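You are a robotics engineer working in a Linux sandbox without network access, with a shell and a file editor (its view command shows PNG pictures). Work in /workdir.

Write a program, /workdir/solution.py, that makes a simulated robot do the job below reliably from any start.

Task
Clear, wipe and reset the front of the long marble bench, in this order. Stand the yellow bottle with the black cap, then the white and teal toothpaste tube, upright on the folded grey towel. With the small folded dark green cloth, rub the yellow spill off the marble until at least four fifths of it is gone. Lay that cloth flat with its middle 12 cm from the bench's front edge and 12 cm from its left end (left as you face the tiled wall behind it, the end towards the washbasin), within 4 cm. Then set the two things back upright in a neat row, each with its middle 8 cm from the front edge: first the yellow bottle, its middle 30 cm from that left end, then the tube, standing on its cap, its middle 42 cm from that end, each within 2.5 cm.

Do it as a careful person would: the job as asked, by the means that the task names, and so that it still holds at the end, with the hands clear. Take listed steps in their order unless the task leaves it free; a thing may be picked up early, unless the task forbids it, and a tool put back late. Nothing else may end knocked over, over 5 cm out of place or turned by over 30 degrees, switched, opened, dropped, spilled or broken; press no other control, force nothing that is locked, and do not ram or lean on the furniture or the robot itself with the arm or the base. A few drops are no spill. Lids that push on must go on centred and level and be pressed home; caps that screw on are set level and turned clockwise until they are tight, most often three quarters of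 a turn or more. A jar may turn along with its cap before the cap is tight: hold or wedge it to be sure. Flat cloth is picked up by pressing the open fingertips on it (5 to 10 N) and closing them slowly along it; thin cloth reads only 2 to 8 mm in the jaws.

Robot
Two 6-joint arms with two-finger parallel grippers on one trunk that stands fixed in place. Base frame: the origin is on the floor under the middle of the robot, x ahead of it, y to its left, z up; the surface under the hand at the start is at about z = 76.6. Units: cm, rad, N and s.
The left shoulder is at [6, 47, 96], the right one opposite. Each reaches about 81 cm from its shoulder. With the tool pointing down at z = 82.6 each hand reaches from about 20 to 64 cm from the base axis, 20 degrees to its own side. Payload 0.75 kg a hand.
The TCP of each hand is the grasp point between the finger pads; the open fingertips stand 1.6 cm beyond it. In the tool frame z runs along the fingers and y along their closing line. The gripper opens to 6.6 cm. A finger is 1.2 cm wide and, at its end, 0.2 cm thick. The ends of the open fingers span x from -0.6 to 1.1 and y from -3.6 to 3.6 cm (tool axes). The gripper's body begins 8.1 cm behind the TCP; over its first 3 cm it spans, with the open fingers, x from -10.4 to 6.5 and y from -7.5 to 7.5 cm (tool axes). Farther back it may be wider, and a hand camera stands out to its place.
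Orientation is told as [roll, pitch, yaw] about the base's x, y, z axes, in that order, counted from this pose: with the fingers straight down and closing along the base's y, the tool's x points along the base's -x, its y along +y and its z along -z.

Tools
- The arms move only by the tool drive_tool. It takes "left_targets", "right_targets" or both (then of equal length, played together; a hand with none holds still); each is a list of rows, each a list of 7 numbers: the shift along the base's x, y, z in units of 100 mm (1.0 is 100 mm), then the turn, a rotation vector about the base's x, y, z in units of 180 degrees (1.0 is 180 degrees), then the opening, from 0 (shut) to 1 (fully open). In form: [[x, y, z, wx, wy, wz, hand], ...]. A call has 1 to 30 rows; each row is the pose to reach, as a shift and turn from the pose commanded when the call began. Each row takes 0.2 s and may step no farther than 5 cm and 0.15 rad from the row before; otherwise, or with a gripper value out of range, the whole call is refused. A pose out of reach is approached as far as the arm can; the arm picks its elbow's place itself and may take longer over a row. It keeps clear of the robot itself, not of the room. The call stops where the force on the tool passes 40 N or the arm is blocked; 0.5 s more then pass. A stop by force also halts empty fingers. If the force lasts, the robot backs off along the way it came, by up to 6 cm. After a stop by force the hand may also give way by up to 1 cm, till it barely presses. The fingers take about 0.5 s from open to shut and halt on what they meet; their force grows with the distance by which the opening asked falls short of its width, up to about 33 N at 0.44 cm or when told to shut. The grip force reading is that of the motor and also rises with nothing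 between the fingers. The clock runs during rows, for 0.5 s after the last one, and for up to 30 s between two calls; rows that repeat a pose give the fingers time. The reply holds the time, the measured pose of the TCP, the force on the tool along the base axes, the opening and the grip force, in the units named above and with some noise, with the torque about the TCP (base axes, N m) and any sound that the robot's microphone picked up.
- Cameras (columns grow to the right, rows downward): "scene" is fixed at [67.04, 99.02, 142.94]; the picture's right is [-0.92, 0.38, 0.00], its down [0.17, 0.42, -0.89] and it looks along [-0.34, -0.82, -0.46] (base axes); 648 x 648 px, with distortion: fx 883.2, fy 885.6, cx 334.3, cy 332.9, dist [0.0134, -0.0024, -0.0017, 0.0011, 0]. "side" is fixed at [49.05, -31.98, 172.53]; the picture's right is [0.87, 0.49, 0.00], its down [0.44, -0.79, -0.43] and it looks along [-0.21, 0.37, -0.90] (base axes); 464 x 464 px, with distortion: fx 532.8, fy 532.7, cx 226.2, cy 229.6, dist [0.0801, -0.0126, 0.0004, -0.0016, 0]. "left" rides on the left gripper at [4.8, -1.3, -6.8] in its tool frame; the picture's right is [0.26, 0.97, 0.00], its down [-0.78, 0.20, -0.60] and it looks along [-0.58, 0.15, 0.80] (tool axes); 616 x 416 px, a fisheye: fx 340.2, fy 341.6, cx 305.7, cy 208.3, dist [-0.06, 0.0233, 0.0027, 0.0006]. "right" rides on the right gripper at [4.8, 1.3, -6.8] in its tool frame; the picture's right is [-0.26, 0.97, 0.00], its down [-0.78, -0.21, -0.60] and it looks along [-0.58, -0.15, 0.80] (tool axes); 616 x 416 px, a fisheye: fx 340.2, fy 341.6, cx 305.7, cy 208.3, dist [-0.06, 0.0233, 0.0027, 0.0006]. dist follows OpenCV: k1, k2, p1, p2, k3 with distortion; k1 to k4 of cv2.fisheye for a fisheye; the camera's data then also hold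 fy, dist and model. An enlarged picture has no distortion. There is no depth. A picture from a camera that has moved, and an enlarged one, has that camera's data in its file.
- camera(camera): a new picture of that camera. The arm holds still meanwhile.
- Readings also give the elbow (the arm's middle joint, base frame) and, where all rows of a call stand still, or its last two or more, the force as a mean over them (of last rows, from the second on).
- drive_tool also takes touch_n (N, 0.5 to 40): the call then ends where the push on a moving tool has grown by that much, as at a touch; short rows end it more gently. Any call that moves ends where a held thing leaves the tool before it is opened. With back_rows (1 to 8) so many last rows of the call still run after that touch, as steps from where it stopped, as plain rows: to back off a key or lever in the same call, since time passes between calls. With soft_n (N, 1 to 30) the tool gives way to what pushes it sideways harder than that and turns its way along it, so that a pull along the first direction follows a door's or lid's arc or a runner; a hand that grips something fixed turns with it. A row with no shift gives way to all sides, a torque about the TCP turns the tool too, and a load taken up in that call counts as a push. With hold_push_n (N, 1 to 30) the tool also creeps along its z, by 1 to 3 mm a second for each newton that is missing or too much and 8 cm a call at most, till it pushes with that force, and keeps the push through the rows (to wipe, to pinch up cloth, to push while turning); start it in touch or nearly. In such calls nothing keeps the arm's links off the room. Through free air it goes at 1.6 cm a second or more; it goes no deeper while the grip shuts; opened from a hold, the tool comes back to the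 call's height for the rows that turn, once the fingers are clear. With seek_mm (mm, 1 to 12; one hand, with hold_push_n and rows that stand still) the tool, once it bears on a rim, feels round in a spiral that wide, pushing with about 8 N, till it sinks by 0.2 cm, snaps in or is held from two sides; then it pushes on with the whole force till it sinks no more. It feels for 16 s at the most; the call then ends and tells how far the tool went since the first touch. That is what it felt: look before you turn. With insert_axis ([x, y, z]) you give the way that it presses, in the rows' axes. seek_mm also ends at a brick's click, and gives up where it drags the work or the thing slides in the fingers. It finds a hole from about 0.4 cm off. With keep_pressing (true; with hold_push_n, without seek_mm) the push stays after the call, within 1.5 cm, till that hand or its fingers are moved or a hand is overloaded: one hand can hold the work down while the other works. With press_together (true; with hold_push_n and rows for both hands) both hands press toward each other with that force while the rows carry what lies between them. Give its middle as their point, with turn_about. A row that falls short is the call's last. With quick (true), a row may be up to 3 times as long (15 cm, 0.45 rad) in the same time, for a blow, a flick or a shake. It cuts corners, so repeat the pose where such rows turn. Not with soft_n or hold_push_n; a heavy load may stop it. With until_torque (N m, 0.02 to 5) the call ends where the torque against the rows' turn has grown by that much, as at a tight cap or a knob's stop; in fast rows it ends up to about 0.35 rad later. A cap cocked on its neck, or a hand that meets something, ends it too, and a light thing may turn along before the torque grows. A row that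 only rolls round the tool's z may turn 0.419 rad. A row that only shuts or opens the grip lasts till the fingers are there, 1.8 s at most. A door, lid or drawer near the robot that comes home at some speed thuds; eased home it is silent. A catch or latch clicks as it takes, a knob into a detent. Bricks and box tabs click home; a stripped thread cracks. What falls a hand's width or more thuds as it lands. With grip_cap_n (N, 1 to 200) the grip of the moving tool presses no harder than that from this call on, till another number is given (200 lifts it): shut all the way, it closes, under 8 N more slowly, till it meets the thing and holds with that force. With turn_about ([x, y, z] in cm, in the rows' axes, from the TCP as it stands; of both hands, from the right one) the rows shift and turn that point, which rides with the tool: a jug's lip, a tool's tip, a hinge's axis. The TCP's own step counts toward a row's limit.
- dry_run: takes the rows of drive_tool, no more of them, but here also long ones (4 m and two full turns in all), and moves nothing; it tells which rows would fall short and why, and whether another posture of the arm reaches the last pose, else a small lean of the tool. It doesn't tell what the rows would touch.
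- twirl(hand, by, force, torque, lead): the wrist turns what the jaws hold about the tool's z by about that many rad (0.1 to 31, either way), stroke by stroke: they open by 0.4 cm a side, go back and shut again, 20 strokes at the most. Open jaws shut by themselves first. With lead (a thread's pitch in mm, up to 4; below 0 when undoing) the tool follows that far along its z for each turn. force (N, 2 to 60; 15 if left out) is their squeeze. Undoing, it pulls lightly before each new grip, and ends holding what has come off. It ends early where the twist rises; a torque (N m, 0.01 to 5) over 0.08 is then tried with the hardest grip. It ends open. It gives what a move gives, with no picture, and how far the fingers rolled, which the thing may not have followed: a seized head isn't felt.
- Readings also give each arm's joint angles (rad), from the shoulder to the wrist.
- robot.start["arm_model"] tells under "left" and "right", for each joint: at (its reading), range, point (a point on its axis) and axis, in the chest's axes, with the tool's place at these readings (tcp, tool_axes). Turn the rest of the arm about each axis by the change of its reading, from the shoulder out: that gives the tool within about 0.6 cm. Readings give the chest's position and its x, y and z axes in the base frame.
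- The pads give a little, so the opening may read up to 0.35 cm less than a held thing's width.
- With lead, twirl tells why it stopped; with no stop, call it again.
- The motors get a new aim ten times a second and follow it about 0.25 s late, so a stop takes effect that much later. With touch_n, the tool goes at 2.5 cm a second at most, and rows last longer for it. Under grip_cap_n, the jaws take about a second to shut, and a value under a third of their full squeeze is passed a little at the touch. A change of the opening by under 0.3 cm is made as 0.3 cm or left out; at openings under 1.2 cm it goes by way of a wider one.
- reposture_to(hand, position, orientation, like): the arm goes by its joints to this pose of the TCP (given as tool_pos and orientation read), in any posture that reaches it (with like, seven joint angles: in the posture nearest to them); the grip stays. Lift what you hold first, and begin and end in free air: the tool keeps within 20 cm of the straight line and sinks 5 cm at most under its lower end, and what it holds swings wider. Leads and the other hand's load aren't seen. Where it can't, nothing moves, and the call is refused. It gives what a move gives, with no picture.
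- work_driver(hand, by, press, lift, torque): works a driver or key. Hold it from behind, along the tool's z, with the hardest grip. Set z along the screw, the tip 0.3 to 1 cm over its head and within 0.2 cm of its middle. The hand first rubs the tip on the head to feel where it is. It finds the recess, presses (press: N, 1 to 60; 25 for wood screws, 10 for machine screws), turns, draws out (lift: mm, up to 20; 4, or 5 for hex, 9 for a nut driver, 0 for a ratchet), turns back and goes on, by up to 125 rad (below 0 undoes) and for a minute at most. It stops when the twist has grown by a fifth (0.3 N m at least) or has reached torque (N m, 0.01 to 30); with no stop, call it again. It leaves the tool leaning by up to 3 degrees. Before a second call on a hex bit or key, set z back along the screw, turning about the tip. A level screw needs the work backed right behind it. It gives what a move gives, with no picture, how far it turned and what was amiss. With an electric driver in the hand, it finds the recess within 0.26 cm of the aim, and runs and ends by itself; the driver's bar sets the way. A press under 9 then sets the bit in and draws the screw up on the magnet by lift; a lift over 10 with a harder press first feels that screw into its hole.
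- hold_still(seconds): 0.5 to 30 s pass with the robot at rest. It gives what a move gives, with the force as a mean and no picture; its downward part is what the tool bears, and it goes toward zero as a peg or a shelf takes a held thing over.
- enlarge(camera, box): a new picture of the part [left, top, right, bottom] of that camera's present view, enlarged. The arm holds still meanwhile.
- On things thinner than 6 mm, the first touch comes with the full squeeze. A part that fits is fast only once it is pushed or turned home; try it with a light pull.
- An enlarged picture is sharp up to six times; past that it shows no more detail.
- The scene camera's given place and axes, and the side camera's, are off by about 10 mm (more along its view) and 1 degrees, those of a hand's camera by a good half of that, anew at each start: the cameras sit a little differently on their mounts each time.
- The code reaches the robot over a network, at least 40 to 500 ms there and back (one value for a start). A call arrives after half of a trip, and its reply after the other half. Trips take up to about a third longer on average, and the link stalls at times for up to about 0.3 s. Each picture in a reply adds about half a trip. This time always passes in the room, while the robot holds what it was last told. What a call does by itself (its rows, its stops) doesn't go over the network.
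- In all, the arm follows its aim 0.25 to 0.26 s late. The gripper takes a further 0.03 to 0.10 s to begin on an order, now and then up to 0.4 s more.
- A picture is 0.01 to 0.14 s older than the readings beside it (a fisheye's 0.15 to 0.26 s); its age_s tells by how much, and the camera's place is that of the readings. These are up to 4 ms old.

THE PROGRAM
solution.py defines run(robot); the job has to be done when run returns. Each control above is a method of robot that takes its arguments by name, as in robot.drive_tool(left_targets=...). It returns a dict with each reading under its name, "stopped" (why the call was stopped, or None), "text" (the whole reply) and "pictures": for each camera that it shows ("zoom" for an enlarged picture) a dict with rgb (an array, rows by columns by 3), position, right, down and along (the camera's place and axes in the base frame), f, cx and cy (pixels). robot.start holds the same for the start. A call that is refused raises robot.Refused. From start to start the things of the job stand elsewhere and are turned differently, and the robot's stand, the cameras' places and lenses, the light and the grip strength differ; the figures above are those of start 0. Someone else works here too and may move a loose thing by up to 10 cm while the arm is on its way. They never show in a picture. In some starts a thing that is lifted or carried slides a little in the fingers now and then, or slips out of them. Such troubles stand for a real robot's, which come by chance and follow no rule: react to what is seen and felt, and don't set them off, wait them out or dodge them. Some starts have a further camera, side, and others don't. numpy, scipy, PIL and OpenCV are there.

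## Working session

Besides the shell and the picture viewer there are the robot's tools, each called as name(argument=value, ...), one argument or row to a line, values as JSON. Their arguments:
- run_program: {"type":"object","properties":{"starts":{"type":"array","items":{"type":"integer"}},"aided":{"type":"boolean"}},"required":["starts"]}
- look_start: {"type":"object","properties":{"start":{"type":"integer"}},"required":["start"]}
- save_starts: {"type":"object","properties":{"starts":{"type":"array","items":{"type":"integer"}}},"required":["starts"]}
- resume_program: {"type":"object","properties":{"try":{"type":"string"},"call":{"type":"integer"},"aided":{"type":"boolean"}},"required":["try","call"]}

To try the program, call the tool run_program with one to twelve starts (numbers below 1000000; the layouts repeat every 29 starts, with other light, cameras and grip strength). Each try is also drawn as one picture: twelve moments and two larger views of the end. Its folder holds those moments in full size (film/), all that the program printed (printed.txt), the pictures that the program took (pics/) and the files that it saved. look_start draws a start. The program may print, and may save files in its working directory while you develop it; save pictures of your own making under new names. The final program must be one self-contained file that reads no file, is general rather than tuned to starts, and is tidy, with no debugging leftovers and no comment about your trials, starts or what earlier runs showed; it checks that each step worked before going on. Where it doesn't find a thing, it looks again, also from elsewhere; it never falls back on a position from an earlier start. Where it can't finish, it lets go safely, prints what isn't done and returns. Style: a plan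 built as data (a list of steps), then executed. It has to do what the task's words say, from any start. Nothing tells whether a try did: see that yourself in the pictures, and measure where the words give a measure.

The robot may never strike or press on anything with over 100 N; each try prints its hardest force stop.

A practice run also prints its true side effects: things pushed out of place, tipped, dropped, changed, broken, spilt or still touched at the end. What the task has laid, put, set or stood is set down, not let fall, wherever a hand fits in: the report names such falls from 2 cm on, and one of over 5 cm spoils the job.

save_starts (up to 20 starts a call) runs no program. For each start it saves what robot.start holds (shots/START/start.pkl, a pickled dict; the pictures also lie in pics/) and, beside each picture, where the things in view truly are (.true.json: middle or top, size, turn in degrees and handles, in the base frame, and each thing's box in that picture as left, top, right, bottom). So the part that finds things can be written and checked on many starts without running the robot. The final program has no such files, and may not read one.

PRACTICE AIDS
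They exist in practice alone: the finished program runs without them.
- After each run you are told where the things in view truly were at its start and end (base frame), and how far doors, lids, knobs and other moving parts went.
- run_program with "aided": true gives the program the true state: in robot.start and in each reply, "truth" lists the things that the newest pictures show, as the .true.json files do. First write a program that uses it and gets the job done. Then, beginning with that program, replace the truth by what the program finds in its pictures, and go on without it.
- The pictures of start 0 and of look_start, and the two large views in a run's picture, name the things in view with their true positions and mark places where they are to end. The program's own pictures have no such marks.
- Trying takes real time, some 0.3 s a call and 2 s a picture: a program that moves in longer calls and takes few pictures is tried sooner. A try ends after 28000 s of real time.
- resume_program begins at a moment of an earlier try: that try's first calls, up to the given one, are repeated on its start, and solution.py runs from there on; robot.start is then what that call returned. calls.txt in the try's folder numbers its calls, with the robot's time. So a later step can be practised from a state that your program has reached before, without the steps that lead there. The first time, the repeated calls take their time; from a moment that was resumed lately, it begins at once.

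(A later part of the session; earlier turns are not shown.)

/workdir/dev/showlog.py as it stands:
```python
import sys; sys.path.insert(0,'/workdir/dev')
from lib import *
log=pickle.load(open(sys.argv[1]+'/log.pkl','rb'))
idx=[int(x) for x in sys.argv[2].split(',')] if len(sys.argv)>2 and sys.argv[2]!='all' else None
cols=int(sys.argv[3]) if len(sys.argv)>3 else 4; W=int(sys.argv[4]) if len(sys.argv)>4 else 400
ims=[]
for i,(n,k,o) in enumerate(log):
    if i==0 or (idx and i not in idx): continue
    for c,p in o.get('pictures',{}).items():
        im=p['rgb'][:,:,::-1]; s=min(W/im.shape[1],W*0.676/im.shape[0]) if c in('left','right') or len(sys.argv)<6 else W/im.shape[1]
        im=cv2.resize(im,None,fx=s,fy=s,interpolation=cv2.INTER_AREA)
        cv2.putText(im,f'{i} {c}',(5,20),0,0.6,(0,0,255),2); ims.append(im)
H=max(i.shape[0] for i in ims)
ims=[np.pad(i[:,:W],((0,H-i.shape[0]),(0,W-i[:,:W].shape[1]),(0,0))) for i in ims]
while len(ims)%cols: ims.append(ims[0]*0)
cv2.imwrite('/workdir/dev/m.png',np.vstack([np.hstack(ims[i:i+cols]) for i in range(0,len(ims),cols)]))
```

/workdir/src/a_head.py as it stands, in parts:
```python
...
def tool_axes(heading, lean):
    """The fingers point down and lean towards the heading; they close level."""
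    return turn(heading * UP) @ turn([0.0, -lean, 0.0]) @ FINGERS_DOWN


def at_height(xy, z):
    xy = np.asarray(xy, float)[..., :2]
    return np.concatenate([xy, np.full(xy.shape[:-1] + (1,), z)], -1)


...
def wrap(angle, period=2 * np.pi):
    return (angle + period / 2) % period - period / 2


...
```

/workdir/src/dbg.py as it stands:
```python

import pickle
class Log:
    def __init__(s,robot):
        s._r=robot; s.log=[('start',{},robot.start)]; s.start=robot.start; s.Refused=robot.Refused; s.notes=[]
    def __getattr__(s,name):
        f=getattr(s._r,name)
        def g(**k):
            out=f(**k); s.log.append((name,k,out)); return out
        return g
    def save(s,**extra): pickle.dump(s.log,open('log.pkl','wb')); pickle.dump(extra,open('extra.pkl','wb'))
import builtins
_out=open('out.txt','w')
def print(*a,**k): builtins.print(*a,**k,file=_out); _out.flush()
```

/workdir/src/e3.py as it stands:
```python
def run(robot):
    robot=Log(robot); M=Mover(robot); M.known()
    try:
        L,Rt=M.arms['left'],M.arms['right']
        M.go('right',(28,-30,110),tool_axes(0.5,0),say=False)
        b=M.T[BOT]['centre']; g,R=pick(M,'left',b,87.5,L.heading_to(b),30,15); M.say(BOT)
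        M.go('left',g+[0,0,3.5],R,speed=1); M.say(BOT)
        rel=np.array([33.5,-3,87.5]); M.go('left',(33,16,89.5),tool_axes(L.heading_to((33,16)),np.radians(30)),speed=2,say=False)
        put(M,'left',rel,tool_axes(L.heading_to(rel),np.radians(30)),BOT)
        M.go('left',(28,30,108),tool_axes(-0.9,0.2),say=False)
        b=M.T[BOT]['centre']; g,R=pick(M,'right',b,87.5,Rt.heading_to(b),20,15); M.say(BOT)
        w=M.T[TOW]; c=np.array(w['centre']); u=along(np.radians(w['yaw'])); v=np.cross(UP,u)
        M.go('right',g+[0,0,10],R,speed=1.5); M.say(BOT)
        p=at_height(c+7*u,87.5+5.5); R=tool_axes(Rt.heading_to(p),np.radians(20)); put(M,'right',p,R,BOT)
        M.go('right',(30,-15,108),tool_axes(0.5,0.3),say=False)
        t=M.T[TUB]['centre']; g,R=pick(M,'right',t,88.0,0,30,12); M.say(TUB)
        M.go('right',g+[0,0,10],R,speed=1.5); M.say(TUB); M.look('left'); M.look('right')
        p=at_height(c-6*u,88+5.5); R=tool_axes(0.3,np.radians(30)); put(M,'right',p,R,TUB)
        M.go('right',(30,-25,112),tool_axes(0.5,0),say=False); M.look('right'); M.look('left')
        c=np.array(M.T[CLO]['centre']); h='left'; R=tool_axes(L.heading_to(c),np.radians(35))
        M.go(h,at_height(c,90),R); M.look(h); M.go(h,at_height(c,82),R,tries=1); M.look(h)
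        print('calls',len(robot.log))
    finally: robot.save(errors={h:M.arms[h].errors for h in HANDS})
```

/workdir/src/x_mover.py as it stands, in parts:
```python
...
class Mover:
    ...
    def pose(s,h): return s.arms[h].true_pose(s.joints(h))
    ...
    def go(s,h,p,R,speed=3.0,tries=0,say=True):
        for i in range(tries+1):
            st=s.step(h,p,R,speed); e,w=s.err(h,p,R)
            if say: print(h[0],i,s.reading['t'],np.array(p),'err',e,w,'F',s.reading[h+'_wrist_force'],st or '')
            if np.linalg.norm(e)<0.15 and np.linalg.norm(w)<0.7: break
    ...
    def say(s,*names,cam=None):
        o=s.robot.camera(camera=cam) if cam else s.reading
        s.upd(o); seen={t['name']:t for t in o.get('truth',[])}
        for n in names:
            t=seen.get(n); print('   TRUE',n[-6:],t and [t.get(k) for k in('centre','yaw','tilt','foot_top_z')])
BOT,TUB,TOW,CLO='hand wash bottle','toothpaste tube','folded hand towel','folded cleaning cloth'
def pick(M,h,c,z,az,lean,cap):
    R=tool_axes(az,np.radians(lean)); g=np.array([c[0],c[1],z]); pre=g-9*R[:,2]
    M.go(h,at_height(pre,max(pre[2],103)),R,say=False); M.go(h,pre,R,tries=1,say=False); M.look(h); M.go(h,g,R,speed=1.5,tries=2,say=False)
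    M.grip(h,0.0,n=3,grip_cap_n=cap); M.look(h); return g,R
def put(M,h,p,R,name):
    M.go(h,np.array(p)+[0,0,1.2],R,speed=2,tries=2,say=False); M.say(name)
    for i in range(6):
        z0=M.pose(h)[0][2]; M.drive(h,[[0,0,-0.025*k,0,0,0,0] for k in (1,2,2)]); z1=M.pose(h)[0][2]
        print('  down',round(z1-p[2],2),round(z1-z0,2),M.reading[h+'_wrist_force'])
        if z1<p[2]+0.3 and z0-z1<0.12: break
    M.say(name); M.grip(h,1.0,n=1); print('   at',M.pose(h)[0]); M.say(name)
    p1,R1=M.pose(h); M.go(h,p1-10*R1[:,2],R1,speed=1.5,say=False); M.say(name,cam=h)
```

run_program(
  starts=[1],
  aided=true,
)

```text
start 1: the program crashed; ended at 66 s after 43 calls; force stops 0; side effects: folded cloth was laid on the spill, not wiped over it; picture: runs/006_start1/film.png
truly, at the start (base frame, cm): hand wash bottle middle [43.0, 22.0, 85.0], turned 0.0 degrees; folded hand towel middle [37.9, -22.5, 79.3], turned -108.0 degrees; toothpaste tube middle [43.0, 4.0, 84.8], turned 0.0 degrees; folded cleaning cloth middle [56.0, 4.0, 77.6], turned 0.0 degrees; front of the bench top [41.0, -25.0, 76.6], turned 0.0 degrees; bottle cap middle [43.0, 22.0, 93.0], turned 0.0 degrees; bar of soap middle [63.0, 33.0, 79.0], turned -90.0 degrees; soap dish middle [63.0, 33.0, 77.8], turned -90.0 degrees; top left drawer middle [50.1, 18.4, 62.8], slid to 0.0 (shut 0.0, open 42.0)
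truly, at the end (base frame, cm): hand wash bottle middle [35.6, -29.2, 90.5], turned -51.0 degrees; folded hand towel middle [37.9, -22.5, 79.3], turned -108.0 degrees; toothpaste tube middle [43.0, 4.0, 84.8], turned 0.0 degrees; folded cleaning cloth middle [56.0, 4.0, 77.6], turned 0.0 degrees; front of the bench top [41.0, -25.0, 76.6], turned 0.0 degrees; bottle cap middle [35.6, -29.2, 98.5], turned -51.0 degrees; lid middle [65.0, -19.0, 81.4], turned -90.0 degrees
truly, parts that move: top left drawer slides from 0 (shut) to 420 (open) mm: 0 at the start, 0 to 0 on the way, 0 at the end; top centre drawer slides from 0 (shut) to 420 (open) mm: 0 at the start, 0 to 0 on the way, 0 at the end
Traceback (most recent call last):
  File "solution.py", line 353, in run
    t=M.T[TUB]['centre']; g,R=pick(M,'right',t,88.0,0,30,12); M.say(TUB)
                              ~~~~^^^^^^^^^^^^^^^^^^^^^^^^^^
  File "solution.py", line 328, in pick
    M.go(h,at_height(pre,max(pre[2],103)),R,say=False); M.go(h,pre,R,tries=1,say=False); M.look(h); M.go(h,g,R,speed=1.5,tries=2,say=False)
    ~~~~^^^^^^^^^^^^^^^^^^^^^^^^^^^^^^^^^^^^^^^^^^^^^^
  File "solution.py", line 303, in go
    st=s.step(h,p,R,speed); e,w=s.err(h,p,R)
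  File "solution.py", line 293, in step
    if q is None: raise RuntimeError(f'unreachable {p}')
                  ^^^^^^^^^^^^^^^^^^^^^^^^^^^^^^^^^^^^^^
RuntimeError: unreachable [ 38.5   4.  103. ]
```

```bash
cd /workdir; cat runs/006_start1/out.txt | cut -c1-150; python3 dev/showlog.py runs/006_start1 all 4 400
```

```text
grip left 0.0 4.65 16.1 None 13.4
   TRUE bottle [[42.9, 21.8, 85.0], 0.0, 1, [76.6, 93.5]]
l 0 15.4 [43. 22. 91.] err [-0.29  0.08 -1.89] [1.16 1.79 0.02] F [0.6, -0.8, -12.1] 
   TRUE bottle [[42.5, 22.1, 86.6], 2.0, 1, [78.1, 95.0]]
   TRUE bottle [[33.4, -3.0, 86.1], -26.0, 3, [77.5, 94.6]]
  down 0.71 -0.5 [-5.6, 12.4, 0.0]
  down 0.45 -0.26 [-1.3, 3.5, 2.7]
  down 0.21 -0.24 [-2.5, 3.0, 3.7]
  down 0.09 -0.13 [-0.4, 1.1, 6.5]
  down 0.17 0.09 [2.2, -2.1, 8.5]
   TRUE bottle [[33.7, -3.6, 85.0], -26.0, 1, [76.6, 93.5]]
grip left 1.0 6.6 0.1 None 28.9
   at [33.78 -3.34 86.92]
   TRUE bottle [[33.8, -3.7, 85.0], -26.0, 0, [76.6, 93.4]]
   TRUE bottle [[33.9, -3.8, 85.0], -26.0, 0, [76.6, 93.4]]
grip right 0.0 4.62 15.6 None 47.1
   TRUE bottle [[33.7, -3.6, 85.0], -26.0, 1, [76.6, 93.5]]
r 0 49.6 [33.9 -3.8 97.5] err [ 0.14  0.06 -2.25] [-2.2   1.21  0.11] F [-0.2, 1.1, -10.5] 
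   TRUE bottle [[33.7, -3.8, 92.8], -26.0, 2, [84.3, 101.3]]
   TRUE bottle [[35.4, -29.2, 91.6], -52.0, 1, [83.2, 100.1]]
  down 0.63 -0.43 [1.2, -0.5, 4.9]
  down 0.11 -0.52 [1.2, 0.2, 4.1]
  down -0.08 -0.19 [1.4, 0.9, 8.8]
  down -0.09 -0.01 [0.7, -0.1, 14.0]
   TRUE bottle [[35.7, -29.0, 90.6], -51.0, 2, [82.1, 99.0]]
grip right 1.0 6.6 0.1 None 61.4
   at [ 35.92 -29.22  92.39]
   TRUE bottle [[35.6, -29.2, 90.5], -51.0, 0, [82.1, 98.9]]
   TRUE bottle [[35.6, -29.2, 90.5], -51.0, 0, [82.1, 98.9]]
```

View /workdir/dev/m.png

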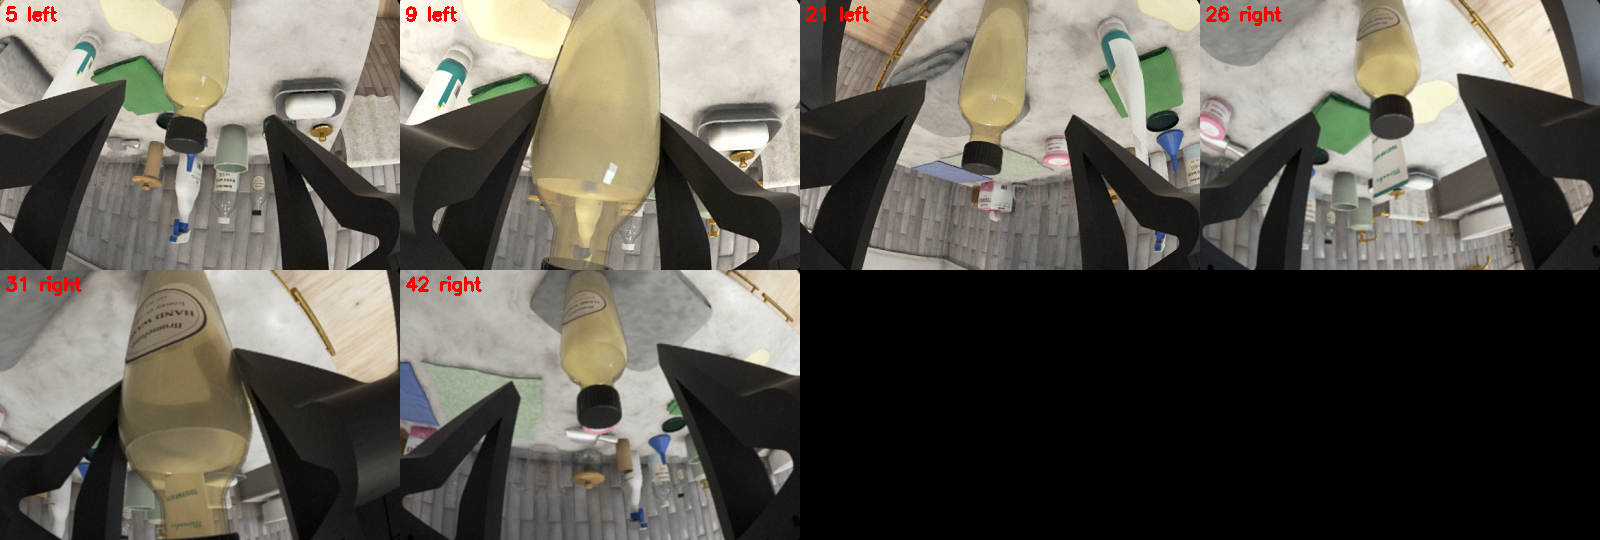

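```bash
cd /workdir; python3 - <<'E'
s=open('src/e3.py').read()
s=s.replace("g,R=pick(M,'right',t,88.0,0,30,12)","g,R=pick(M,'right',t,88.0,np.pi/2,35,12)")
s=s.replace("""R=tool_axes(0.3,np.radians(30)); put(M,'right',p,R,TUB)
""","""R=tool_axes(1.9,np.radians(35)); put(M,'right',p,R,TUB)
        for mis,dz in [(0,3.2),(20,3.2),(0,1.0),(45,3.2),(0,5.5)]:
            t=M.T[TUB]; print('=== mis',mis,dz)
            if t['tilt']>20: break
            az=wrap(np.radians(t['yaw']+mis)-0.3,np.pi)+0.3
            M.go('right',at_height(t['centre'],108),M.pose('right')[1],say=False)
            g,R=pick(M,'right',t['centre'],t['centre'][2]+dz,az,15,12); M.say(TUB)
            M.go('right',g+[0,0,4],R,speed=1.5); M.say(TUB); put(M,'right',g,R,TUB)
""")
open('src/e3.py','w').write(s)
s=open('src/x_mover.py').read()
s=s.replace("        print('  down'","        if 0: print('  down'").replace("    M.go(h,at_height(pre,max(pre[2],103))","    M.go(h,at_height(pre,max(pre[2],100))")
open('src/x_mover.py','w').write(s)
E
cat src/a_head.py src/dbg.py src/x_known.py src/x_mover.py src/e3.py > solution.py
```

```text
(no output)
```

run_program(
  starts=[1],
  aided=true,
)

```text
start 1: the program ran to its end; ended at 263 s after 181 calls; force stops 0; side effects: folded cloth was laid on the spill, not wiped over it; picture: runs/007_start1/film.png
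truly, at the start (base frame, cm): hand wash bottle middle [43.0, 22.0, 85.0], turned 0.0 degrees; folded hand towel middle [37.9, -22.5, 79.3], turned -108.0 degrees; toothpaste tube middle [43.0, 4.0, 84.8], turned 0.0 degrees; folded cleaning cloth middle [56.0, 4.0, 77.6], turned 0.0 degrees; front of the bench top [41.0, -25.0, 76.6], turned 0.0 degrees; bottle cap middle [43.0, 22.0, 93.0], turned 0.0 degrees; bar of soap middle [63.0, 33.0, 79.0], turned -90.0 degrees; soap dish middle [63.0, 33.0, 77.8], turned -90.0 degrees; top left drawer middle [50.1, 18.4, 62.8], slid to 0.0 (shut 0.0, open 42.0)
truly, at the end (base frame, cm): hand wash bottle middle [35.5, -29.1, 90.5], turned -52.0 degrees; folded hand towel middle [37.9, -22.4, 79.3], turned -108.0 degrees; toothpaste tube middle [41.4, -13.8, 90.4], turned 82.0 degrees; folded cleaning cloth middle [56.0, 4.0, 77.6], turned 0.0 degrees; front of the bench top [41.0, -25.0, 76.6], turned 0.0 degrees; lid of the wax tin middle [69.0, 5.0, 77.0], turned 0.0 degrees; bottle cap middle [35.5, -29.1, 98.5], turned -52.0 degrees; rinsing beaker middle [75.0, 17.0, 81.0], turned 0.0 degrees; funnel middle [79.5, 6.0, 80.8], turned 20.0 degrees; top left drawer middle [50.1, 18.4, 62.8], slid to 0.0 (shut 0.0, open 42.0); lid middle [65.0, -19.0, 81.4], turned -90.0 degrees; face cream jar middle [65.0, -19.0, 79.1], turned -90.0 degrees; empty roll core middle [81.0, -6.5, 81.5], turned 0.0 degrees; open tin of marble wax middle [72.5, 27.5, 78.1], turned -90.0 degrees; bar of soap middle [63.0, 33.0, 79.0], turned -90.0 degrees; soap dish middle [63.0, 33.0, 77.8], turned -90.0 degrees
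truly, parts that move: top left drawer slides from 0 (shut) to 420 (open) mm: 0 at the start, 0 to 0 on the way, 0 at the end; top centre drawer slides from 0 (shut) to 420 (open) mm: 0 at the start, 0 to 0 on the way, 0 at the end
```

```bash
cd /workdir; tail -n +17 runs/007_start1/out.txt | cut -c1-150; python3 dev/showlog.py runs/007_start1 $(seq -s, 43 200) 5 320
```

```text
grip right 1.0 6.6 0.1 None 60.7
   at [ 35.88 -28.99  92.38]
   TRUE bottle [[35.5, -29.2, 90.5], -52.0, 0, [82.1, 98.9]]
   TRUE bottle [[35.5, -29.2, 90.5], -52.0, 0, [82.1, 98.9]]
grip right 0.0 4.75 9.4 None 77.9
   TRUE e tube [[42.8, 4.0, 84.9], 0.0, 2, [76.6, 93.2]]
r 0 80.5 [43.  4. 98.] err [-0.16  0.2  -2.83] [-1.37  1.74  0.4 ] F [-0.6, 1.2, -9.1] 
   TRUE e tube [[42.5, 4.0, 92.1], 0.0, 1, [83.8, 100.4]]
   TRUE e tube [[39.5, -16.8, 92.3], 19.0, 3, [83.9, 100.7]]
   TRUE e tube [[39.6, -16.7, 90.4], 19.0, 2, [82.1, 98.8]]
grip right 1.0 6.6 0.0 None 97.0
   at [ 39.83 -16.56  93.34]
   TRUE e tube [[39.9, -16.7, 90.4], 19.0, 0, [82.1, 98.6]]
   TRUE e tube [[39.9, -16.7, 90.4], 19.0, 0, [82.1, 98.6]]
=== mis 0 3.2
grip right 0.0 1.95 9.4 None 116.2
   TRUE e tube [[39.8, -16.7, 90.4], 19.0, 0, [82.1, 98.6]]
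r 0 118.0 [ 39.9 -16.7  97.6] err [-0.01 -0.07 -1.7 ] [-1.43  1.21  0.17] F [0.5, 1.2, -11.8] 
   TRUE e tube [[39.8, -16.7, 93.1], 20.0, 1, [84.7, 101.4]]
   TRUE e tube [[40.0, -16.6, 92.1], 19.0, 1, [83.8, 100.4]]
   TRUE e tube [[40.1, -16.5, 90.9], 19.0, 2, [82.5, 99.3]]
grip right 1.0 6.6 0.0 None 129.6
   at [ 40.02 -16.63  93.78]
   TRUE e tube [[40.3, -16.2, 90.4], 19.0, 0, [82.1, 98.6]]
   TRUE e tube [[40.3, -16.2, 90.4], 19.0, 0, [82.1, 98.6]]
=== mis 20 3.2
grip right 0.0 1.9 10.0 None 146.9
   TRUE e tube [[40.4, -15.9, 90.4], 39.0, 0, [82.1, 98.6]]
r 0 148.7 [ 40.3 -16.2  97.6] err [-0.    0.02 -1.68] [-1.59  1.64 -0.14] F [0.6, 0.1, -10.0] 
   TRUE e tube [[40.3, -15.9, 92.8], 38.0, 2, [84.5, 101.1]]
   TRUE e tube [[40.3, -15.9, 91.9], 39.0, 1, [83.6, 100.2]]
   TRUE e tube [[40.7, -15.7, 90.4], 39.0, 2, [82.1, 98.8]]
grip right 1.0 6.6 0.0 None 161.7
   at [ 40.5  -16.15  93.53]
   TRUE e tube [[40.9, -15.5, 90.4], 39.0, 0, [82.1, 98.6]]
   TRUE e tube [[40.9, -15.5, 90.4], 39.0, 0, [82.1, 98.6]]
=== mis 0 1.0
grip right 0.0 2.4 10.2 None 178.2
   TRUE e tube [[41.0, -15.4, 90.4], 39.0, 1, [82.1, 98.7]]
r 0 180.0 [ 40.9 -15.5  95.4] err [-0.29 -0.01 -2.17] [-1.68  2.24 -0.16] F [1.1, -0.3, -9.7] 
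   TRUE e tube [[40.5, -15.3, 92.3], 39.0, 4, [83.8, 100.7]]
   TRUE e tube [[40.8, -15.3, 91.7], 39.0, 2, [83.4, 100.0]]
   TRUE e tube [[40.9, -15.3, 90.4], 39.0, 2, [82.1, 98.8]]
grip right 1.0 6.6 0.1 None 193.3
   at [ 41.   -15.51  91.45]
   TRUE e tube [[40.9, -15.0, 90.4], 39.0, 0, [82.1, 98.6]]
   TRUE e tube [[40.9, -15.0, 90.4], 39.0, 0, [82.1, 98.6]]
=== mis 45 3.2
grip right 0.0 2.02 10.2 None 209.2
   TRUE e tube [[40.7, -13.9, 90.4], 78.0, 2, [82.1, 98.8]]
r 0 211.0 [ 40.9 -15.   97.6] err [-0.12  0.02 -2.02] [-1.51  1.67  0.37] F [-0.1, 0.7, -9.3] 
   TRUE e tube [[40.5, -14.0, 92.7], 83.0, 2, [84.4, 101.1]]
   TRUE e tube [[40.8, -13.9, 92.1], 82.0, 2, [83.7, 100.4]]
   TRUE e tube [[40.8, -14.0, 90.5], 82.0, 3, [82.1, 98.8]]
grip right 1.0 6.58 0.0 None 222.5
   at [ 40.85 -15.1   93.26]
   TRUE e tube [[41.3, -13.9, 90.4], 82.0, 0, [82.1, 98.6]]
   TRUE e tube [[41.3, -13.9, 90.4], 82.0, 0, [82.1, 98.6]]
=== mis 0 5.5
grip right 0.0 1.38 10.3 None 238.9
   TRUE e tube [[41.0, -13.9, 90.4], 82.0, 2, [82.1, 98.7]]
r 0 240.8 [ 41.3 -13.9  99.9] err [-0.11  0.09 -1.68] [-1.25  1.54  0.04] F [-2.3, -0.3, -9.3] 
   TRUE e tube [[40.8, -14.0, 92.8], 82.0, 1, [84.5, 101.2]]
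   TRUE e tube [[41.0, -14.1, 91.6], 82.0, 2, [83.2, 99.9]]
   TRUE e tube [[41.0, -13.9, 90.5], 82.0, 3, [82.1, 98.9]]
grip right 1.0 6.58 0.0 None 250.2
   at [ 41.19 -13.9   95.92]
   TRUE e tube [[41.4, -13.8, 90.4], 82.0, 0, [82.1, 98.6]]
   TRUE e tube [[41.4, -13.8, 90.4], 82.0, 0, [82.1, 98.6]]
l 0 260.0 [56.  4. 90.] err [-0.09  0.18 -0.78] [ 0.65  0.16 -0.14] F [-17.0, 16.3, 0.0] 
l 0 261.8 [56.  4. 82.] err [ 0.19 -0.13  0.74] [-0.39 -0.53  0.1 ] F [3.8, -2.7, 5.6] 
l 1 262.9 [56.  4. 82.] err [-0.01  0.04 -0.18] [-0.03 -0.01  0.19] F [-5.3, 5.0, 2.2] 
calls 182
```

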